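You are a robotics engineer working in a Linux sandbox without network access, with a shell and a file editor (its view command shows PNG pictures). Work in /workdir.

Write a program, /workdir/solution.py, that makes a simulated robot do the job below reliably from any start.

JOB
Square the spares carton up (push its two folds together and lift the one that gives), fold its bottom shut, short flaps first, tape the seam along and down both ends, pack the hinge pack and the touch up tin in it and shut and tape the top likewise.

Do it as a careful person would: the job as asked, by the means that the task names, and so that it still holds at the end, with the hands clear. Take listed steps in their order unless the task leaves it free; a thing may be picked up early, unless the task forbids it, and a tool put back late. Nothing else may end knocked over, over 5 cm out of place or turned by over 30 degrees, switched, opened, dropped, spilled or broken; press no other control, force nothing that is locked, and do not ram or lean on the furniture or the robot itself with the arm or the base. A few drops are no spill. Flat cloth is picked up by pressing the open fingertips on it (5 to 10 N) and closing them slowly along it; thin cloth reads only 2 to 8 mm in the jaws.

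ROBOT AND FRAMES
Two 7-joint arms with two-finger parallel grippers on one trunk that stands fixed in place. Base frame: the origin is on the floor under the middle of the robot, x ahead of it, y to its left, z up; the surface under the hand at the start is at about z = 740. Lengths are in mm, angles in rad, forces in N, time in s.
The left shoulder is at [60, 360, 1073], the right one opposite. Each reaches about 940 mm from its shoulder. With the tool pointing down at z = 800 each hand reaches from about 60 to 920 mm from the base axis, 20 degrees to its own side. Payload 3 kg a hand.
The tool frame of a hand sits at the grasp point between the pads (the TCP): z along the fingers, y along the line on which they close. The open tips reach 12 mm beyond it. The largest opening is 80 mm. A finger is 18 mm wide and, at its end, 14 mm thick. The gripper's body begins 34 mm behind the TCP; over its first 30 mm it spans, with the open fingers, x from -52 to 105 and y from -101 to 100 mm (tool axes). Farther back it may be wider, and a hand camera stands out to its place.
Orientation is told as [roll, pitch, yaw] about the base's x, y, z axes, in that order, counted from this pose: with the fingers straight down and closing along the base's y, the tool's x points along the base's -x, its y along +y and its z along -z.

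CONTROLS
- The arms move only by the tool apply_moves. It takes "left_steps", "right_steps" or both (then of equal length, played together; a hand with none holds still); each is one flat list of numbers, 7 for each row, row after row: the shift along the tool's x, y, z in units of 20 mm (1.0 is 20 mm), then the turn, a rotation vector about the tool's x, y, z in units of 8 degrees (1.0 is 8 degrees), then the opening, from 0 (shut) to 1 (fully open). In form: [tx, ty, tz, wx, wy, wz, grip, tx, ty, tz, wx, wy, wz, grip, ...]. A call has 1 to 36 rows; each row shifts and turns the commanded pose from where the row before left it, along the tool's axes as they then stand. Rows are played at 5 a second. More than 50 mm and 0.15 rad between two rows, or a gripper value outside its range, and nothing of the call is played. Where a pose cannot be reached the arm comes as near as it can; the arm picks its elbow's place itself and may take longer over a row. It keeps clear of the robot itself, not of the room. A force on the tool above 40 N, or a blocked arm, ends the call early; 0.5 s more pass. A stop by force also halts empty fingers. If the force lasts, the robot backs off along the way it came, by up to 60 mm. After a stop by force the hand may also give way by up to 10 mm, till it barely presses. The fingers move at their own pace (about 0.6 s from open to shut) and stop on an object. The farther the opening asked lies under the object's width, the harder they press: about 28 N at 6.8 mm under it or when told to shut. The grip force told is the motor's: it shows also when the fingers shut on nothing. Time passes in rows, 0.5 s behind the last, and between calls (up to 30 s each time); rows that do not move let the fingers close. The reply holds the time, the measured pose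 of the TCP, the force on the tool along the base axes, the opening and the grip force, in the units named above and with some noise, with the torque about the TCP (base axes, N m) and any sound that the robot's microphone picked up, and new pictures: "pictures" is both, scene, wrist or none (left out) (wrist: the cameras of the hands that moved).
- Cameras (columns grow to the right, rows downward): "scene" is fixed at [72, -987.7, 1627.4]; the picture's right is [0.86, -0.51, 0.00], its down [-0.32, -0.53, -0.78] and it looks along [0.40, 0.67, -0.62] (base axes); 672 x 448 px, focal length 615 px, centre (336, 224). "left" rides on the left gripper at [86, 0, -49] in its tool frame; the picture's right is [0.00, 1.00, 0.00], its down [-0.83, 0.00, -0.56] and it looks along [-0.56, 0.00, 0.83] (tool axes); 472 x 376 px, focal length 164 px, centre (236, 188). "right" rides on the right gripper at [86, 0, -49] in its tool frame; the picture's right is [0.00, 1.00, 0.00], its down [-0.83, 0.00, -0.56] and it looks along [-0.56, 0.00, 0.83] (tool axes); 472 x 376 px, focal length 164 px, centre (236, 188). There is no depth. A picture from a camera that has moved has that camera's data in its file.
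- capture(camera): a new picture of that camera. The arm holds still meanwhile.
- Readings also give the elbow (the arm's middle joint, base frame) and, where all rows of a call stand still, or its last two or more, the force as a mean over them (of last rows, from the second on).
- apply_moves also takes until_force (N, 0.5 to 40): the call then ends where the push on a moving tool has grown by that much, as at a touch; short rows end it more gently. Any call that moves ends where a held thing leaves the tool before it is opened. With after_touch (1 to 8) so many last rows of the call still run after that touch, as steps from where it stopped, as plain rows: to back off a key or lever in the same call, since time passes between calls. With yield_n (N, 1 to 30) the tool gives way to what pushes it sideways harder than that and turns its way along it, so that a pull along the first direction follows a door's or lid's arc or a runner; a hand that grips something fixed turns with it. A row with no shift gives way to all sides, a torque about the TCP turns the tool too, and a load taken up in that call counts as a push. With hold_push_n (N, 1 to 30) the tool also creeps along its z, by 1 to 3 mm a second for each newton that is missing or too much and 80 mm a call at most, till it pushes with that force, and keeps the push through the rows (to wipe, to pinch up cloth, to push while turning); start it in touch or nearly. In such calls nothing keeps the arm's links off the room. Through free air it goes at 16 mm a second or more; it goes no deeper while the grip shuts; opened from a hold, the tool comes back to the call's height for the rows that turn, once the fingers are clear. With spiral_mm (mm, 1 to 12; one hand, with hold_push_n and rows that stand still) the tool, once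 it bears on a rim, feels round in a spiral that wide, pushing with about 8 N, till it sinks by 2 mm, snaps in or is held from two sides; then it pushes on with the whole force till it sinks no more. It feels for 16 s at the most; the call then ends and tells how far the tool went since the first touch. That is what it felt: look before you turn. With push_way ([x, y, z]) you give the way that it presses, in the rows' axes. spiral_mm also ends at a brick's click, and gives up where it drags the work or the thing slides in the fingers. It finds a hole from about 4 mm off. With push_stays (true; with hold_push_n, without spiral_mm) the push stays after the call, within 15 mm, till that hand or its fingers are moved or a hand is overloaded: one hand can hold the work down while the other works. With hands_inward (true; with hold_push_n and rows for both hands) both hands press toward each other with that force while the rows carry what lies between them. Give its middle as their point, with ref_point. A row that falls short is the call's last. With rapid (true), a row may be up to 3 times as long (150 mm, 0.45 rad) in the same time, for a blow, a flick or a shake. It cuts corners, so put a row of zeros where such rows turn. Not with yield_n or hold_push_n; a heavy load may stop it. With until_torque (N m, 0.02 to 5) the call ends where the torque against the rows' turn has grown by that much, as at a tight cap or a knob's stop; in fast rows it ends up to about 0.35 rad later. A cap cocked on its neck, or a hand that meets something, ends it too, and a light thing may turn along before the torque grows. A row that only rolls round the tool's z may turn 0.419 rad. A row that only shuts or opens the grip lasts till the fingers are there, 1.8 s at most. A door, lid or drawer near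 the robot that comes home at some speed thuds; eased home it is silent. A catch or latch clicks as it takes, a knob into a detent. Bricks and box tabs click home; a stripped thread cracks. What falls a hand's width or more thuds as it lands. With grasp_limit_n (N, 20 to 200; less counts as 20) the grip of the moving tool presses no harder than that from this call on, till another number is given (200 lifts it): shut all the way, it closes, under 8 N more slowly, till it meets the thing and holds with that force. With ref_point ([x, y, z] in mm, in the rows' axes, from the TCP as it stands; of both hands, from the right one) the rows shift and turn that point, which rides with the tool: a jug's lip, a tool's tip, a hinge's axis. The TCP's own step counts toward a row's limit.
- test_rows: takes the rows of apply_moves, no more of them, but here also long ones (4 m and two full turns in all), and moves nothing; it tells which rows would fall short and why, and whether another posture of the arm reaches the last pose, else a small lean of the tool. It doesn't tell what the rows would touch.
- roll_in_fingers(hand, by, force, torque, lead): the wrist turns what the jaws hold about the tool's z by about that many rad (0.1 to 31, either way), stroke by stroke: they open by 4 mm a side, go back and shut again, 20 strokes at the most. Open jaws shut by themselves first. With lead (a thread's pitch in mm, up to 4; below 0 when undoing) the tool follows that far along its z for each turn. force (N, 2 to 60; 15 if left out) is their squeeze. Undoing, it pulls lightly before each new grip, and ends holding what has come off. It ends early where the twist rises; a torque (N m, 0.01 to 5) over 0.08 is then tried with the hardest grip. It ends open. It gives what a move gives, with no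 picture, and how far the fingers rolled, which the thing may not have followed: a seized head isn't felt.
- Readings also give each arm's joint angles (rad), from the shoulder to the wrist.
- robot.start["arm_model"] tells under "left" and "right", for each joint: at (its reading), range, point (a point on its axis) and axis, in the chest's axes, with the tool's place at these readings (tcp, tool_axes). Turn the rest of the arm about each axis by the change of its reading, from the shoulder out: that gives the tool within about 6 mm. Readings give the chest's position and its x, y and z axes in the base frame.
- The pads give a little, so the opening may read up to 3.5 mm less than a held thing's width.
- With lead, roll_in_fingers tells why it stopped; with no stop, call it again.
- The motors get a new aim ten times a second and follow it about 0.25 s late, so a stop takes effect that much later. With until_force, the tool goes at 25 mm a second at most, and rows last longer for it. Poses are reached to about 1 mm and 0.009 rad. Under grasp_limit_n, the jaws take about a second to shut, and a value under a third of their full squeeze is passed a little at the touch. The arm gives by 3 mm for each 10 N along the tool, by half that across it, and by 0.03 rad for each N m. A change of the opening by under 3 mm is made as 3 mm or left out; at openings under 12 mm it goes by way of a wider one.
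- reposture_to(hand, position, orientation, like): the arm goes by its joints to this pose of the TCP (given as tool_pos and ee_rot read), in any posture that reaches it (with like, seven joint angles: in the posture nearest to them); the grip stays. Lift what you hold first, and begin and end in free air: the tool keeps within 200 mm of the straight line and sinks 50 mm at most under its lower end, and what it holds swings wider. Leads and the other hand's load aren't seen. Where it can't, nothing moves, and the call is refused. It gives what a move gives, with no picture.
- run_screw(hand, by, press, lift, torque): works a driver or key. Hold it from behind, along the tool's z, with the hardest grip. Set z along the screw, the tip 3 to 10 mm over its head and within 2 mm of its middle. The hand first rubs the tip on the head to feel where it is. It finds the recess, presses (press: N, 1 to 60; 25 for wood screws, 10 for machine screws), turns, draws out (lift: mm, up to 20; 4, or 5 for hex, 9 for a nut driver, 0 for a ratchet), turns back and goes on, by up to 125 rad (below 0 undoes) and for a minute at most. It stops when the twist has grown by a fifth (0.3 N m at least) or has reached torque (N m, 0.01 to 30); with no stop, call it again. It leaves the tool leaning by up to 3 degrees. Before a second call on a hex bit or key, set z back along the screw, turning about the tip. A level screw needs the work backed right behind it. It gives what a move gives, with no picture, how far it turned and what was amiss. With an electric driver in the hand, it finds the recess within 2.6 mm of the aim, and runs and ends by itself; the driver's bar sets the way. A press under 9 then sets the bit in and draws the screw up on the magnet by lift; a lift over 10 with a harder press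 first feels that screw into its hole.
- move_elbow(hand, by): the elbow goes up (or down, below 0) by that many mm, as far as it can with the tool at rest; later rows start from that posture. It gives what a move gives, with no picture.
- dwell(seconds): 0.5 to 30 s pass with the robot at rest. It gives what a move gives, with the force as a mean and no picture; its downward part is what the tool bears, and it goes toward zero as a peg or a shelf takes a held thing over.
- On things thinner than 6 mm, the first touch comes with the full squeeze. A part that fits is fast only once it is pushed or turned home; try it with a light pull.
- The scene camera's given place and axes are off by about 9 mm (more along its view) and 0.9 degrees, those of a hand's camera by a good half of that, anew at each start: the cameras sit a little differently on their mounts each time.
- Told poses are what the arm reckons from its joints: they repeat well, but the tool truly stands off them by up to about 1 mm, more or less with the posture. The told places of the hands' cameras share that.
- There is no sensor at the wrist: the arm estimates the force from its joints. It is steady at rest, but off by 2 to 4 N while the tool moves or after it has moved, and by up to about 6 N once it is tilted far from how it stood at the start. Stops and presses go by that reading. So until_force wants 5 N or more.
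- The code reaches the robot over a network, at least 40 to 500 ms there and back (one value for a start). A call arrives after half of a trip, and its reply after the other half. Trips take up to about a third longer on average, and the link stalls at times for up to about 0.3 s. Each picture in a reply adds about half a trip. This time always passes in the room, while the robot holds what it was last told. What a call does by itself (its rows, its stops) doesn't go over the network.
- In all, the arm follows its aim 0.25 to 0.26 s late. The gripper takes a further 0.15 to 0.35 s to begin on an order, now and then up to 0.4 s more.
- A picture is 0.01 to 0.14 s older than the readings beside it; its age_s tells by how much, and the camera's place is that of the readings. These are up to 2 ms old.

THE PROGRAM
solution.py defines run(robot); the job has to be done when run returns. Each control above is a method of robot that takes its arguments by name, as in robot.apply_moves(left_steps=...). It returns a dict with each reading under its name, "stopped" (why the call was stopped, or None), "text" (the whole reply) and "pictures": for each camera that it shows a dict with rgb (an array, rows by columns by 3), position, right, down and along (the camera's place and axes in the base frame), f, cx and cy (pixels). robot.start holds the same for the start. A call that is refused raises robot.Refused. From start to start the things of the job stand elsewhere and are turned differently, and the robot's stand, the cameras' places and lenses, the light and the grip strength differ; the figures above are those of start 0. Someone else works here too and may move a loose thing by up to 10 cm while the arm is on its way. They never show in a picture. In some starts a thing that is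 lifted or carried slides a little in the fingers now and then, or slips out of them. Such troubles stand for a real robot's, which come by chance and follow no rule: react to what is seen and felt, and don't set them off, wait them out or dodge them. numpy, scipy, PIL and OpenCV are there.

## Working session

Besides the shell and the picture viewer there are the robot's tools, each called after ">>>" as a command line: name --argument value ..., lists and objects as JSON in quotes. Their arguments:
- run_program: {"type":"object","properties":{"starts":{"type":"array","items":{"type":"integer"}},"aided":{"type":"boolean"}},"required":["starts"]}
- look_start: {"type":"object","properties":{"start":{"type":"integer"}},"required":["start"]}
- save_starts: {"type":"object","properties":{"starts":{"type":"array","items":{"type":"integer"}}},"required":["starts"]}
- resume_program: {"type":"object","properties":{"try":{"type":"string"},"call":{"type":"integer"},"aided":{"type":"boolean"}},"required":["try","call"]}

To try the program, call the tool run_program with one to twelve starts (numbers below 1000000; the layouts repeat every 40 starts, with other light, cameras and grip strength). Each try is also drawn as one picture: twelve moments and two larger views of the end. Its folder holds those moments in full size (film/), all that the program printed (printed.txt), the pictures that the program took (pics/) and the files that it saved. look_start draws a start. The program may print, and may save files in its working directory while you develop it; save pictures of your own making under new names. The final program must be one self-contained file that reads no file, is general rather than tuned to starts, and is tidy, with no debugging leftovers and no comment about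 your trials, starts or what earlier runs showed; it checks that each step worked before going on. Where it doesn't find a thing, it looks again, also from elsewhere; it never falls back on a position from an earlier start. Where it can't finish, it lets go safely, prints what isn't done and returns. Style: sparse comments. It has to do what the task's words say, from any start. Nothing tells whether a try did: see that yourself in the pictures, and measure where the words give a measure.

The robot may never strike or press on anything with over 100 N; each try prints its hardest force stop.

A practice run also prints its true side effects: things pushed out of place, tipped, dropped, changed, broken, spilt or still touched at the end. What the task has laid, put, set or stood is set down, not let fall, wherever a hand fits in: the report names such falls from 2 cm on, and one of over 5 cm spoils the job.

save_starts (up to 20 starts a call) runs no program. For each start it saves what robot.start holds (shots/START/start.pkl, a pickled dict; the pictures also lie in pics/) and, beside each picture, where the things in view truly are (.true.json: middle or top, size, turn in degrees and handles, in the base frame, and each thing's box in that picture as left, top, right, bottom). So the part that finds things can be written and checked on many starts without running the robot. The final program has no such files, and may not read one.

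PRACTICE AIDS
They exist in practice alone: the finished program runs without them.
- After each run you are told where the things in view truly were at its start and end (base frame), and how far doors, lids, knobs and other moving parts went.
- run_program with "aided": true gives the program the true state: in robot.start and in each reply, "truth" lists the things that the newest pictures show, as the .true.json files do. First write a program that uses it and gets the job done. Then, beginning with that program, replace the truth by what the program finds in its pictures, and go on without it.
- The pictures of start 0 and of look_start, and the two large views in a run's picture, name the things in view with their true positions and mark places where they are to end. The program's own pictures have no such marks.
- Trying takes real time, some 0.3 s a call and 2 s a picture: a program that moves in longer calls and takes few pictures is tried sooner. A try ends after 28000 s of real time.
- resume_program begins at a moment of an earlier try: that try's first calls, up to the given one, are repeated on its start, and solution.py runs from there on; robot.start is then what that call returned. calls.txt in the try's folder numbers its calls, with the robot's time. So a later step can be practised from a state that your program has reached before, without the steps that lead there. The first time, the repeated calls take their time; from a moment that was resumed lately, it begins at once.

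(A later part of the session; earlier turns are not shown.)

```bash
cd /workdir; ls; ls dev; cat dev/lib0.py; cat dev/rec.py; cat dev/mk.sh dev/o.sh dev/last.sh
```

```text
dev
pics
runs
shots
solution.py
start0
v
e1.py
e10.py
e11.py
e12.py
e13.py
e14.py
e2.py
e3.py
e4.py
e5.py
e6.py
e7.py
e8.py
e9.py
h1.py
h12.py
h3.py
h4.py
h7.py
kin.py
last.sh
lib0.py
mk.sh
mont.py
o.sh
plot.py
rec.py
truth.py
vis.py
import numpy as np, json, pickle
from scipy.spatial.transform import Rotation as Rot
np.set_printoptions(precision=2,suppress=True,linewidth=200)
R0=np.diag([-1.,1.,-1.])
def A(*a): return np.array(a,float)
def rot(axis,deg):
    a=np.asarray(axis,float); return Rot.from_rotvec(a/np.linalg.norm(a)*np.radians(deg)).as_matrix()
def sin(d): return np.sin(np.radians(d))
def cos(d): return np.cos(np.radians(d))
X,Y,Z=np.eye(3)
def hull(g):
    w=40*g+13
    P=[(x,y,12) for x in(-9,9) for y in(-w,w)]+[(x,y,z) for x in(-22,22) for y in(-101,101) for z in(-36,-100)]
    P+=[(-52,y,z) for y in(-17,17) for z in(-44,-80)]+[(x,y,z) for x,z in((93,-49),(109,-68)) for y in(-15,15)]
    P+=[(50*cos(a),50*sin(a),z) for a in range(0,360,45) for z in(-110,-290)]+[(0,90,-130),(0,-90,-130)]
    return np.array(P,float)
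class Bot:
    def __init__(s,robot):
        s.r=robot; s.last=robot.start; s.g={h:s.last[h+'_gripper_width']/80 for h in('left','right')}
        for h in s.g:
            if s.last[h+'_grasp_force']>5: s.g[h]=0.
        s.cmd={h:s.pose(h) for h in s.g}; s.n=0
    def pose(s,h):
        return np.array(s.last[h+'_tool_pos']),Rot.from_euler('xyz',s.last[h+'_ee_rot']).as_matrix()@R0
    def F(s,h): return np.array(s.last[h+'_wrist_force'])
    def go(s,left=None,right=None,step=40,turn=.13,**kw):
        W={h:(w if isinstance(w,list) else [w]) for h,w in(('left',left),('right',right)) if w is not None}
        test=kw.pop('test',False); cur=dict(s.cmd) if test else s.cmd; rows={h:[] for h in W}
        for i in range(len(next(iter(W.values())))):
            n=1
            for h in W:
                p,R=W[h][i][:2]
                n=max(n,int(np.ceil(np.linalg.norm(p-cur[h][0])/step)),int(np.ceil(Rot.from_matrix(cur[h][1].T@R).magnitude()/turn)))
            for h in W:
                p,R=W[h][i][:2]
                if len(W[h][i])>2: s.g[h]=W[h][i][2]
                p0,Ra=cur[h]; w=Rot.from_matrix(Ra.T@R).as_rotvec()/n
                for k in range(n):
                    Rk=Ra@Rot.from_rotvec(w*k).as_matrix()
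                    low=(hull(s.g[h])@(Rk@Rot.from_rotvec(w).as_matrix())[2]).min()+(p0+(p-p0)*(k+1)/n)[2]
                    assert low>737,f'{h} would hit the table {low} {p}'
                    rows[h].append([*(Rk.T@(p-p0)/n/20),*(np.degrees(w)/8),min(1,max(0,s.g[h]))])
                cur[h]=(p,R)
        N=len(next(iter(rows.values())))
        pics=kw.pop('pictures',None)
        if test:
            r=s.r.test_rows(**{h+'_steps':[float(x) for r in rows[h][:36] for x in r] for h in rows}); s.n+=1; print('TEST',N,r['text'][:400]); return r
        for i in range(0,N,36):
            a={h+'_steps':[float(x) for r in rows[h][i:i+36] for x in r] for h in rows}
            if pics and i+36>=N: a['pictures']=pics
            s.last=s.r.apply_moves(**a,**kw); s.n+=1
            odd=[l for l in s.last['text'].split('\n') if not l.startswith(('clock','left_','right_','chest','stops so far','left joints allow','right joints allow'))]
            if odd: print(f'  [{s.n}]',' | '.join(odd).replace('the force on the tool changed by as much as was asked; the commanded pose now lies on the row\'s line, as far along as the tool got','touch')[:260])
            if s.last['stopped'] or 'out of reach' in s.last['text'] or 'hold_push_n' in kw or 'yield_n' in kw:
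                for h in W: s.cmd[h]=s.pose(h)
                assert 'passed its limit' not in s.last['text']
                break
        return s.last
    def rel(s,left=None,right=None,**kw):
        return s.go(**{h:(s.cmd[h][0]+d,s.cmd[h][1]) for h,d in(('left',left),('right',right)) if d is not None},**kw)
    def dwell(s,t): s.last=s.r.dwell(seconds=t); s.n+=1
    def pic(s,*cams):
        for c in cams: s.last=s.r.capture(camera=c); s.n+=1
    def grip(s,h,g,**kw): return s.go(**{h:(*s.cmd[h],g)},**kw)
    def q(s,h): return np.array(s.last[h+'_joint angles'])
    def T(s): return {t['name'].replace('spares carton ','').replace('spares carton','front wall'):t for t in s.last.get('truth',[])}
    def say(s,tag='',more=()):
        T=s.T(); o=f'#{s.n} {tag}'
        for h in('left','right'): o+=f" {h[0].upper()}{s.pose(h)[0].round(1)} F{s.F(h).round(1)}"
        o+=' '+' '.join(''.join(w[0] for w in k.split())+f"={t['now']:g}" for k,t in sorted(T.items()) if 'now' in t)
        for k in more:
            if k in T: o+=f"\n     {k} "+str({a:v for a,v in T[k].items() if a in('centre','yaw','tilt','axis','pivot','handles')})
        print(o)

class _Rec:
    """Development only: logs replies, and replays them up to the moment of a resume."""
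    def __init__(s,robot,src):
        import pickle,zlib
        s._r=robot; s.Refused=robot.Refused; s._q=[]; s.start=robot.start; s._f=open('log.pkl','wb')
        if robot.start['clock']>0:
            L=[]
            with open(src,'rb') as f:
                while True:
                    try: L.append(pickle.load(f))
                    except EOFError: break
            k=min((abs(e[1].get('clock',-9)-robot.start['clock']),i) for i,e in enumerate(L) if isinstance(e[1],dict))
            print('REPLAY',k,len(L))
            s.start=L[0][1]; s._q=L[1:k[1]+1]
        pickle.dump(('start',s.start,{}),s._f)
    def __getattr__(s,name):
        import pickle
        def f(**kw):
            if s._q:
                n,r,kw0=s._q.pop(0)
                assert n==name,(n,name)
                kw=kw0
                if not s._q: print('REPLAY DONE')
            else:
                try: r=getattr(s._r,name)(**kw)
                except s.Refused as e: r=str(e)
            pickle.dump((name,r,kw),s._f); s._f.flush()
            if isinstance(r,str): raise s.Refused(r)
            return r
        return f
_run=run
def run(robot):
    import sys,traceback
    out=sys.stdout; sys.stdout=open('out.txt','w',buffering=1)
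    try: _run(_Rec(robot,_SRC))
    except Exception: traceback.print_exc(file=sys.stdout); print('CRASH',file=out)
    finally: sys.stdout=out
# usage: mk.sh script.py [run number to replay from]
cd /workdir
cat dev/lib0.py dev/$1 > solution.py
src=$( [ -n "$2" ] && ls -d /workdir/runs/$(printf %03d $2)_* )
echo "_SRC='$src/log.pkl'" >> solution.py; cat dev/rec.py >> solution.py; echo $src
d=$(sh /workdir/dev/last.sh $1); echo $d
if grep -q 'REPLAY DONE' $d/out.txt; then sed '1,/REPLAY DONE/d' $d/out.txt; else cat $d/out.txt; fi | sed -E 's/ [a-z]+f=-?0(\.[0-9])?\b//g; s/ (bw|rw)=[0-9.]+//g'
ls -d /workdir/runs/* | sort -V | tail -${1:-1} | head -1
```

```bash
cd /workdir; cat dev/e14.py
```

```text
def run(robot):
    b=Bot(robot)
    c=A(650,-30,740)
    def RL(t): return rot(X,-t)@rot(Z,-90)@R0
    def RR(t): return rot(X,t)@rot(Z,90)@R0
    e=A(-9,0,12)
    b.go(left=(c+A(0,200,150),RL(0),.3),right=(c+A(0,-190,150),RR(0),.3),pictures='both')
    ok=False
    for tl,hl,tr,hr,d in[(8,3,8,9,d) for d in(11,14,17,20,23,26)]:
        y=b.T()['front wall']['centre'][1]
        pl=A(650,y+105,740+hl)-RL(tl)@e; pr=A(650,y-245,740+hr)-RR(tr)@e
        b.go(left=[(pl+10*Z,RL(tl)),(pl,RL(tl))],right=[(pr+10*Z,RR(tr)),(pr,RR(tr))],step=20)
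        print(tl,hl,tr,hr,d)
        b.rel(left=-d*Y,right=d*Y,step=2); b.say('sq')
        b.rel(right=12*Z,step=3); b.say('lift')
        if b.T()['left wall']['now']>4: ok=True;break
        b.rel(right=-12*Z,step=3)
        b.rel(left=d*Y,right=-d*Y,step=6)
    b.rel(right=12*Z+Y,step=3); b.say('lift')
    b.rel(right=12*Z+Y,step=3); b.say('lift')

    a0=b.pose('left')[0]+b.pose('left')[1]@e; a0[0]=650; a0[2]=743.5
    def W(t,sq):
        tl=np.clip(t-50,8,32)
        a=a0+Z*max(0,18*sin(tl)-2.5)
        cc=a0+A(0,-200-140*cos(t),140*sin(t))
        return (a-sq*Y-RL(tl)@e,RL(tl)),(cc+sq*Y-RR(8)@e,RR(8))
    def arc(ts,sq,**k):
        w=[W(t,sq) for t in ts]
        b.go(left=[x[0] for x in w],right=[x[1] for x in w],step=6,**k); b.say(f'arc{ts[-1]}',['front wall'])
    arc([22,26,30],5);arc([35,40,45],3);arc([50,55,60],2);arc([65,70,75],2,pictures='both');arc([80,85,90],2,pictures='both')
    arc([85,80,75,70],2);arc([65,60],2)
    arc([65,70,75,80,85,90,95,100],2);
    arc([105,110],2)
    arc([105,100,95,90],2)
    b.rel(right=A(0,-15,15),step=3);b.say('rel')
    b.rel(right=A(0,-60,20),left=A(0,30,80),step=10);b.say('rel',['front wall','back wall'])
    T=b.T(); bw=A(*T['back wall']['centre']); fw=A(*T['front wall']['centre'])
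    Rg=rot(Y,-90)@RL(0)
    pg=bw+A(-118+16,0,0)
    b.go(left=[(A(600,220,1000),RL(0),.7),(A(500,0,960),RL(0))],right=[(A(600,-300,1000),RR(0)),(A(520,-400,1050),R0)])
    b.go(left=(pg-50*X,Rg),pictures='both'); print(b.q('left'))
    b.go(left=(pg,Rg),step=15); b.grip('left',0,grasp_limit_n=20); b.say('grip',['front wall']); print(b.last['left_gripper_width'],b.last['left_grasp_force'])
    e0=A(fw[0]+118,bw[1],740)
    def roll(a,dz=0):
        e1=A(e0[0]-(e0[0]-580)*a/90,bw[1],740+dz)
        return e1+rot(Y,a)@(pg-e0),rot(Y,a)@Rg
    for a in(30,60,90):
        b.go(left=[roll(t) for t in range(a-25,a+1,5)],pictures='scene'); b.say(f'roll{a}',['front wall','back wall'])
    b.rel(left=10*Z,step=3); b.say('up',['front wall','back wall'])
    b.rel(left=-10*Z,step=3); b.say('down',['front wall','back wall'])
    b.grip('left',.5,pictures='both'); b.say('rel',['front wall','back wall'])
    b.rel(left=60*Z)
    def ctr():
        T=b.T(); c=(A(*T['front wall']['centre'])+A(*T['back wall']['centre']))/2; c[2]+=44; return c
    c=ctr()
    def two(L,**k):
        Q=rot(Z,180)
        b.go(left=[(c+p,R,g) for p,R,g in L],right=[(c+Q@p,Q@R,g) for p,R,g in L],**k)
    def end(u,v,z,t=77,rho=0,g=1.):
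        R=RL(t)@rot(Z,rho); return A(v,u,z)-R@A(9,-40*g-14,12),R,g
    two([end(150,0,120,20),end(135,0,45)],pictures='both'); print(b.q('left'),b.q('right'))
    two([end(101.75-r*sin(a)+2*cos(a),0,r*cos(a)+2*sin(a)) for a,r in((-8,40),(10,37),(30,35),(50,35),(70,35),(90,35))],step=6); b.say('short')
    two([end(67,0,-2)],step=6); b.say('short')
    for rho,g in((20,1),(35,.9),(42,.75),(45,.6),(45,.45),(45,.3),(45,.2)):
        g0=b.g['left']
        two([end(67,0,-2,77,rho,x) for x in np.linspace(g0,g,4)[1:]],step=1.5 if g<1 else 5); b.say(f'long {rho} {g}')
    b.pic('scene')
    two([end(67,0,-2,77,45,x) for x in np.linspace(.2,.8,10)[1:]],step=1.5); b.say('open')
    two([end(67,0,20,77,45,.8)],step=5); b.say('lift')
    two([end(125,0,25,77,45,.8)],step=8); b.say('out',['front wall','back wall'])
    def lng(u,v,z,rho,g=1.):
        R=RL(77)@rot(Z,rho); return A(v,u,z)-R@A(9,40*g,12),R,g
    two([lng(125,48,75,-25),lng(72,48,75,-25)],step=15)
    for v,z,rho in((46,40,-25),(42,22,-20),(40,4,0)):
        two([lng(72,v,z,rho)],step=5); b.say('crease',['front wall'])
    two([lng(72,40,60,0),lng(72,40,80,0)],step=6); b.say('up',['front wall'])
    two([end(150,-50,120,20)],pictures='both')
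    c=ctr()
    def carry(L,t=15,**k):
        def f(c,yaw,u,s):
            Q=rot(Z,yaw+s); return c+Q@(A(0,u,0)-RL(t)@e),Q@RL(t),.9
        b.go(left=[f(*a,0) for a in L],right=[f(*a,180) for a in L],**k)
    c=c-30*Z
    carry([(c+100*Z,0,130),(c,0,125)]); carry([(c,0,99)],step=5); b.say('sq',['front wall'])
    c1=A(600,-30,c[2])
    carry([(c+8*Z,0,99)],step=4); b.say('lift',['front wall'])
    carry([(c1+8*Z,0,99)],step=8); b.say('move',['front wall'])
    for a1 in(30,60,90):
        carry([(c1+8*Z,a,99) for a in range(a1-27,a1+1,3)],step=15); b.say('turned',['front wall'])
    carry([(c1,90,99)],step=4); carry([(c1,90,112)],step=4); b.say('rel',['front wall','back wall']); print(b.q('left'),b.q('right'))
    c=ctr()+5.75*Z
    b.go(left=(c+A(-130,0,100),rot(Z,90)@RL(15)),right=(c+A(115,0,110),rot(Z,180)@R0))
    Rh=rot(Z,90)@RL(30)
    def hold(z): return c+A(-75,0,z)-Rh@A(9,0,12),Rh,1.
    b.go(left=hold(80),right=(A(620,-250,1050),RR(0)))
    b.go(left=hold(-3),step=6); b.say('hold',['front wall'])
    b.go(right=(A(620,-350,950),R0),pictures='both')
    gx=50
    for k in range(4):
        g=b.T()['blue tape gun']; G=rot(Z,g['yaw']); o=A(*g['handles'][0])
        p=o+G@A(gx,0,-2); R=G@R0
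        b.go(right=[(p+80*Z,R,.7),(p,R)],step=20); b.grip('right',0,grasp_limit_n=200)
        b.rel(right=60*Z,step=8); b.rel(right=200*Z,step=25)
        print('gun',b.last['right_gripper_width'],b.last['right_grasp_force'])
        if b.last['right_gripper_width']>15: break
    def gun(x,z,phi):
        G=rot(Y,phi)@rot(X,90)
        return c+A(x,0,z)-G@A(235-gx,-33.5,2),G@R0
    p,R=gun(120,100,45)
    b.go(right=[(p-200*Y,R),gun(135,40,100),gun(130,-50,100)],pictures='both');b.say('far')
    b.go(left=(*hold(-7)[:2],.6),step=2); b.say('hold')
    b.go(right=gun(109,-50,100),step=3); b.say('touch',['front wall'])
    b.go(right=gun(109,-25,100),step=5); b.say('up')
    b.go(right=gun(109,0,100),step=5); b.say('up')
    b.go(right=[gun(102+7*cos(a),7*sin(a),100) for a in(30,60,90)],step=5); b.say('corner')
    b.go(right=gun(70,7,95),step=5,pictures='scene'); b.say('top')
    b.go(right=gun(30,7,90),step=5,pictures='scene'); b.say('top',['front wall']); b.pic('left')
    b.go(left=hold(60)[:2],step=8); b.say('left off')
    def side(z): return c+A(-20,55,z)-RL(35)@A(9,0,12),RL(35),1.
    b.go(left=[(c+A(-130,160,90),RL(35)),side(40)]); b.go(left=side(-7),step=6,pictures='both'); b.say('side')
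    b.go(right=gun(-30,7,70),step=8); b.say('top')
    b.go(right=gun(-102,7,25),step=8,pictures='scene'); b.say('top',['front wall'])
    b.go(right=[gun(-102+7*cos(a),7*sin(a),25) for a in(120,150,180)],step=5); b.say('corner')
    b.go(right=gun(-109,-25,25),step=5); b.say('down')
    b.go(right=gun(-109,-50,25),step=5,pictures='scene'); b.say('down',['front wall'])
    for x in(-120,-140,-170):
        b.go(right=gun(x,-50,25),step=5,pictures='scene'); b.say('away')
    b.pic('left','scene')
    w=A(*b.T()['left wall']['centre']); c=A(w[0]+101.75,w[1],c[2]); print(c)
    b.go(right=gun(-135,-12,25),step=10)
    for x in range(-128,-112,2):
        r=b.go(right=gun(x,-12,25),step=2); b.say(f'x{x}',['left wall'])
        if 'rip' in r['text'].replace('grip',''): break
    for x in range(-112,-100,1):
        r=b.go(right=gun(x,-12,35),step=2); b.say(f'x{x}',['left wall'])
        if 'heard' in r['text']: break
    x+=1
    for z in range(-18,-60,-8):
        b.go(right=gun(x,z,35),step=3); b.say(f'z{z}')
    for phi in range(39,72,4):
        r=b.go(right=gun(-110,-58,phi),step=5); b.say(f'phi{phi}',['left wall'])
        if 'heard' in r['text'] or b.F('right')[0]<-9: break
    b.go(right=[gun(-140,-55,47),gun(-140,60,47)],step=15); b.rel(left=60*Z,step=10)
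    p=o+G@A(gx,0,-2); R=G@R0; p1,R1=b.cmd['right']
    b.go(right=[(p1+A(100,-300,0),R1),(p+150*Z,R),(p+20*Z,R)]); b.go(right=(p,R),step=4); b.grip('right',.7); b.rel(right=150*Z,pictures='both'); b.say('gun',['blue tape gun','front wall','back wall'])
    def side(s,c,hw,rho,t,g):
        H=rot(Y,rho)@np.array([Z,np.cross(-s*Y,Z),-s*Y]).T; R=H@rot(Y,-t); k=9*np.sign(t)
        return c+s*hw*Y+H@A(k,0,0)-R@A(k,0,12),R,g
    def both(L,**k):
        b.go(left=[side(1,*a) for a in L],right=[side(-1,*a) for a in L],**k)
    c=A(607,-18,859)
    b.go(left=(c+A(0,130,100),RL(30)),right=(c+A(0,-130,100),RR(30)),pictures='both')
    g0=A(607-40,-18,885)
    both([(g0,100,180,0,.8),(g0,80,180,0,.8)]); both([(g0,68,180,0,.8)],step=3)
    both([(g0+10*Z,68,180,0,.8)]+[(A(g0[0]+(676-g0[0])*a/90,-18,750+143.5*sin(a)+145*cos(a)),68,180+a,0,.8) for a in range(5,91,5)],step=12); b.say('rolled',['front wall'])
    g1=A(676,-18,884); both([(g1,68,270,0,.8),(g1,80,270,0,.8)],step=3); both([(g1+20*Z,130,270,0,.8)],pictures='both'); b.say('down',['front wall','left wall']); print(b.q('left'),b.q('right'))
    w=A(*b.T()['left wall']['centre']); pg=w+A(-114+16,0,0); e0=A(w[0]+50,w[1],740)
    b.go(left=[(A(600,170,1020),RL(30),.7),(A(470,0,1000),RL(0))],right=[(A(620,-200,1000),RR(30)),(A(560,-330,1050),RR(0))])
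    b.go(left=(pg-50*X,Rg)); print(b.q('left'))
    b.go(left=(pg,Rg),step=15); b.grip('left',0,grasp_limit_n=20)
    def roll(a):
        e1=A(e0[0]-(e0[0]-496.5)*a/90,w[1],740+min(a,90-a,6))
        return e1+rot(Y,a)@(pg-e0),rot(Y,a)@Rg
    b.go(left=[roll(t) for t in range(5,91,5)]); b.say('up',['front wall']); b.grip('left',.5); b.rel(left=60*Z,pictures='both'); b.say('rel',['front wall','back wall'])
    T=b.T(); c=(A(*T['front wall']['centre'])+A(*T['back wall']['centre']))/2+48*Z; print(c)
    def sp(v,z,t=20): return A(0,v,z)-RL(t)@A(9,0,12),RL(t),.8
    two([sp(100,110),sp(58,100),sp(58,45)],step=20)
    for a1 in(30,60,80,100,120):
        two([sp(71.75+50*sin(a)-2*cos(a),50*cos(a)+2*sin(a),20 if a<70 else 5) for a in range(a1-20,a1+1,10)],step=5); b.say(f'spread{a1}')
        if b.F('left')[2]>14: break
    two([sp(110,90,10)],step=8,pictures='both'); b.say('up',['front wall'])
```

```bash
cd /workdir; ls runs | tail -3; ls runs/029_start36 runs/029_start36/pics | head -60; tail -8 runs/029_start36/calls.txt; tail -12 runs/029_start36/out.txt; cat dev/vis.py dev/truth.py dev/kin.py dev/mont.py dev/plot.py
```

```text
027_start36
028_start36
029_start36
runs/029_start36:
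calls.txt
film
film.png
log.pkl
out.txt
pics
printed.txt
solution.py

runs/029_start36/pics:
169_left.json
169_left.png
169_right.json
169_right.png
169_scene.json
169_scene.png
174_left.json
174_left.png
174_right.json
174_right.png
174_scene.json
174_scene.png
182_left.json
182_left.png
182_scene.json
182_scene.png
189_left.json
189_left.png
189_right.json
189_right.png
189_scene.json
189_scene.png
135 293.5 s apply_moves
136 297.9 s apply_moves
137 300.3 s apply_moves
138 302.1 s apply_moves
139 304.0 s apply_moves
140 305.6 s apply_moves
141 307.2 s apply_moves
142 310.9 s apply_moves
     front wall {'centre': [601.0, -88.0, 791.0], 'yaw': -180.0, 'tilt': 90}
#135 rel L[702.2 -15.6 948.3] F[-1.2 -0.8 -0.4] R[ 560.3 -332.2 1050.1] F[ 0.3 -1.4 -0.9] bbf=90.2 btf=-0.2 bw=90.1 fbf=90.2 ftf=-0.1 lbf=89.9 ltf=-0.1 lw=89.9 rbf=89.9 rtf=0.3 rw=89.9
     front wall {'centre': [601.0, -88.0, 790.0], 'yaw': -180.0, 'tilt': 90}
     back wall {'centre': [600.0, 56.0, 790.0], 'axis': [0.0, 0.0, -1.0], 'pivot': [500.0, 54.0, 790.0]}
[600.5 -16.  838. ]
#137 spread30 L[600.6  74.2 898.7] F[-0.8 -9.   1.8] R[ 599.9 -106.1  899.4] F[0.1 5.2 1.9] bbf=90.2 btf=-28.1 bw=90.1 fbf=90.2 ftf=-27.2 lbf=89.9 ltf=-0.1 lw=89.9 rbf=89.9 rtf=0.3 rw=89.9
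#138 spread60 L[600.8  93.8 881.3] F[-1.3 -5.1  3.3] R[ 601.1 -126.   882.9] F[-0.4  3.7  4.7] bbf=90.2 btf=-57.9 bw=90.1 fbf=90.2 ftf=-56.2 lbf=89.8 ltf=-0.1 lw=89.9 rbf=89.8 rtf=0.3 rw=89.9
#139 spread80 L[601.5  97.6 865.5] F[ 0.  -2.   6.4] R[ 601.  -130.5  865.3] F[-1.2 -0.1  4.5] bbf=90.2 btf=-75.7 bw=90.1 fbf=90.2 ftf=-76.3 lbf=89.8 ltf=-0.1 lw=89.9 rbf=89.8 rtf=0.3 rw=89.9
#140 spread100 L[601.3  99.5 847.7] F[-2.2 -0.3  6.2] R[ 601.3 -132.4  847.7] F[-0.3 -3.7  5. ] bbf=90.2 btf=-95.3 bw=90.1 fbf=90.2 ftf=-95.6 lbf=89.8 ltf=-0.1 lw=89.9 rbf=89.8 rtf=0.3 rw=89.9
#141 spread120 L[601.5  94.5 831.2] F[-0.5  1.5  6.9] R[ 601.4 -127.5  831.5] F[-0.6 -3.9  5.4] bbf=90.2 btf=-124.5 bw=90.1 fbf=90.2 ftf=-123.9 lbf=89.8 ltf=-0.1 lw=89.9 rbf=89.8 rtf=0.3 rw=89.9
#142 up L[600.4  88.8 941.7] F[-1.3 -0.2 -2.6] R[ 600.2 -120.8  941.6] F[ 1.1 -0.1 -1.7] bbf=90.2 btf=-63.7 bw=90.1 fbf=90.2 ftf=-63.3 lbf=89.8 ltf=-0.1 lw=89.9 rbf=89.8 rtf=0.3 rw=89.9
     front wall {'centre': [600.0, -88.0, 790.0], 'yaw': -180.0, 'tilt': 90}
import json,numpy as np,cv2
from PIL import Image
def load(f):
    c=json.load(open(f[:-4]+'.json')); c['rgb']=np.array(Image.open(f).convert('RGB')); return c
def proj(c,P):
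    d=P-np.array(c['position']); z=d@np.array(c['along'])
    return c['cx']+c['f']*(d@np.array(c['right']))/z, c['cy']+c['f']*(d@np.array(c['down']))/z,z
def rect(c,o,a,b,ra,rb,sc=4,grid=20):
    o,a,b=map(lambda v:np.array(v,float),(o,a,b))
    A,B=np.meshgrid(np.arange(ra[0],ra[1],1/sc),np.arange(rb[0],rb[1],1/sc))
    u,v,z=proj(c,o+A[...,None]*a+B[...,None]*b)
    im=cv2.remap(c['rgb'],(u-.5).astype('f4'),(v-.5).astype('f4'),cv2.INTER_CUBIC)
    ov=im.copy()
    for t in range(int(np.ceil(ra[0]/grid))*grid,ra[1],grid):
        x=int((t-ra[0])*sc);cv2.line(ov,(x,0),(x,9999),(0,255,255));cv2.putText(im,str(t),(x,12),0,.4,(255,255,0));cv2.putText(ov,str(t),(x,12),0,.4,(255,255,0))
    for t in range(int(np.ceil(rb[0]/grid))*grid,rb[1],grid):
        y=int((t-rb[0])*sc);cv2.line(ov,(0,y),(9999,y),(0,255,255));cv2.putText(im,str(t),(0,y),0,.4,(255,255,0));cv2.putText(ov,str(t),(0,y),0,.4,(255,255,0))
    return cv2.addWeighted(im,.75,ov,.25,0)
def save(ims,cols,f='/workdir/v/a.png'):
    h=max(i.shape[0] for i in ims);w=max(i.shape[1] for i in ims)
    W=np.zeros((h*((len(ims)+cols-1)//cols),w*cols,3),np.uint8)
    for k,i in enumerate(ims): W[k//cols*h:k//cols*h+i.shape[0],k%cols*w:k%cols*w+i.shape[1]]=i if i.ndim==3 else i[...,None]
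    Image.fromarray(W).save(f)
import json,numpy as np
def things(s):
    seen={}
    for c in ['scene','left','right']:
        for t in json.load(open(f'/workdir/shots/{s}/pics/000_{c}.true.json'))['things']:
            seen.setdefault(t['name'],t)
    return seen
import numpy as np,pickle
from scipy.spatial.transform import Rotation as Rot
M=pickle.load(open('/workdir/shots/0/start.pkl','rb'))['arm_model']
CH=np.array([0,0,1073.])
def rv(a,t):
    K=np.array([[0,-a[2],a[1]],[a[2],0,-a[0]],[-a[1],a[0],0]]); return np.eye(3)+np.sin(t)*K+(1-np.cos(t))*K@K
class Arm:
    def __init__(s,h):
        m=M[h]; s.h=h; s.at=np.array(m['at']); s.lim=np.array(m['range']); s.pt=np.array(m['point'])+CH
        s.ax=np.array(m['axis']); s.ax/=np.linalg.norm(s.ax,axis=1)[:,None]; s.tcp=np.array(m['tcp'])+CH; s.R=np.array(m['tool_axes']).T
    def fk(s,q):
        R=np.eye(3);t=np.zeros(3);P=[];Ax=[]
        for i in range(7):
            P.append(R@s.pt[i]+t);Ax.append(R@s.ax[i])
            r=rv(s.ax[i],q[i]-s.at[i]); t=t+R@(s.pt[i]-r@s.pt[i]); R=R@r
        return R@s.tcp+t,R@s.R,np.array(P),np.array(Ax)
    def ik(s,p,R,q,it=30,bias=0.):
        q=np.array(q,float)
        for k in range(it):
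            p1,R1,P,Ax=s.fk(q)
            e=np.r_[(p-p1)/300,Rot.from_matrix(R@R1.T).as_rotvec()]
            if np.abs(e).max()<1e-4 and k>0: break
            J=np.vstack([np.cross(Ax,p1-P).T/300,Ax.T]); free=np.ones(7,bool)
            for _ in range(3):
                Jf=J*free; Ji=Jf.T@np.linalg.inv(Jf@Jf.T+1e-3*np.eye(6)); dq=Ji@e
                dq*=min(1,.3/np.abs(dq).max()) if np.abs(dq).max()>0 else 1
                bad=((q+dq<s.lim[:,0])|(q+dq>s.lim[:,1]))&free
                if not bad.any(): break
                q=np.where(bad,np.clip(q+dq,*s.lim.T),q); free&=~bad
            q=np.clip(q+dq,*s.lim.T)
        return q,np.abs(e).max()
    def margin(s,q): return np.minimum(q-s.lim[:,0],s.lim[:,1]-q)
import sys,glob
from PIL import Image,ImageDraw
# usage: mont.py out cols scale [-r] files...
out,cols,sc=sys.argv[1],int(sys.argv[2]),float(sys.argv[3]); fs=sys.argv[4:]
rot='-r' in fs; fs=[f for f in fs if f!='-r']
ims=[]
for f in fs:
    im=Image.open(f).convert('RGB')
    if rot and 'scene' not in f and 'film' not in f: im=im.rotate(180)
    im=im.resize((int(im.width*sc),int(im.height*sc)),Image.LANCZOS)
    ImageDraw.Draw(im).text((3,3),f[-34:],fill=(255,255,0)); ims.append(im)
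w=max(i.width for i in ims);h=max(i.height for i in ims)
W=Image.new('RGB',(w*cols,h*((len(ims)+cols-1)//cols)))
for k,i in enumerate(ims): W.paste(i,(w*(k%cols),h*(k//cols)))
W.save(out)
import sys; sys.path.insert(0,'dev')
from truth import *; from lib0 import *; import cv2
from vis import save
ims=[];sc=.2
for s in range(40):
    T=things(s); im=np.full((150,300,3),255,np.uint8)
    def P(p): return (int(round((780-p[1])*sc)),int(round((1130-p[0])*sc)))
    def box(c,sz,yaw,col):
        R=rot(Z,yaw); cv2.polylines(im,[np.array([P(A(*c)+R@A(a*sz[0]/2,b*sz[1]/2,0)) for a,b in((1,1),(1,-1),(-1,-1),(-1,1))])],True,col,1,cv2.LINE_AA)
    for n,t in T.items():
        if n=='spares carton':
            R=rot(Z,t['yaw']); c=A(*t['centre'])+R@A(70,0,0); box(c,(340,236),t['yaw'],(160,100,0)); cv2.circle(im,P(c+R@A(-150,-98,0)),2,(255,0,0),-1)
        elif 'size' in t and 'centre' in t: box(t['centre'],t['size'],t['yaw'],{'blue tape gun':(0,0,255),'hinge pack':(200,0,200),'touch up tin':(0,160,160)}.get(n,(120,120,120)))
    cv2.drawMarker(im,P((600,0)),(0,0,0),0,6); cv2.putText(im,str(s),(2,12),0,.45,(0,0,0)); im[-1]=im[:,-1]=0
    ims.append(im)
save(ims,5)
```

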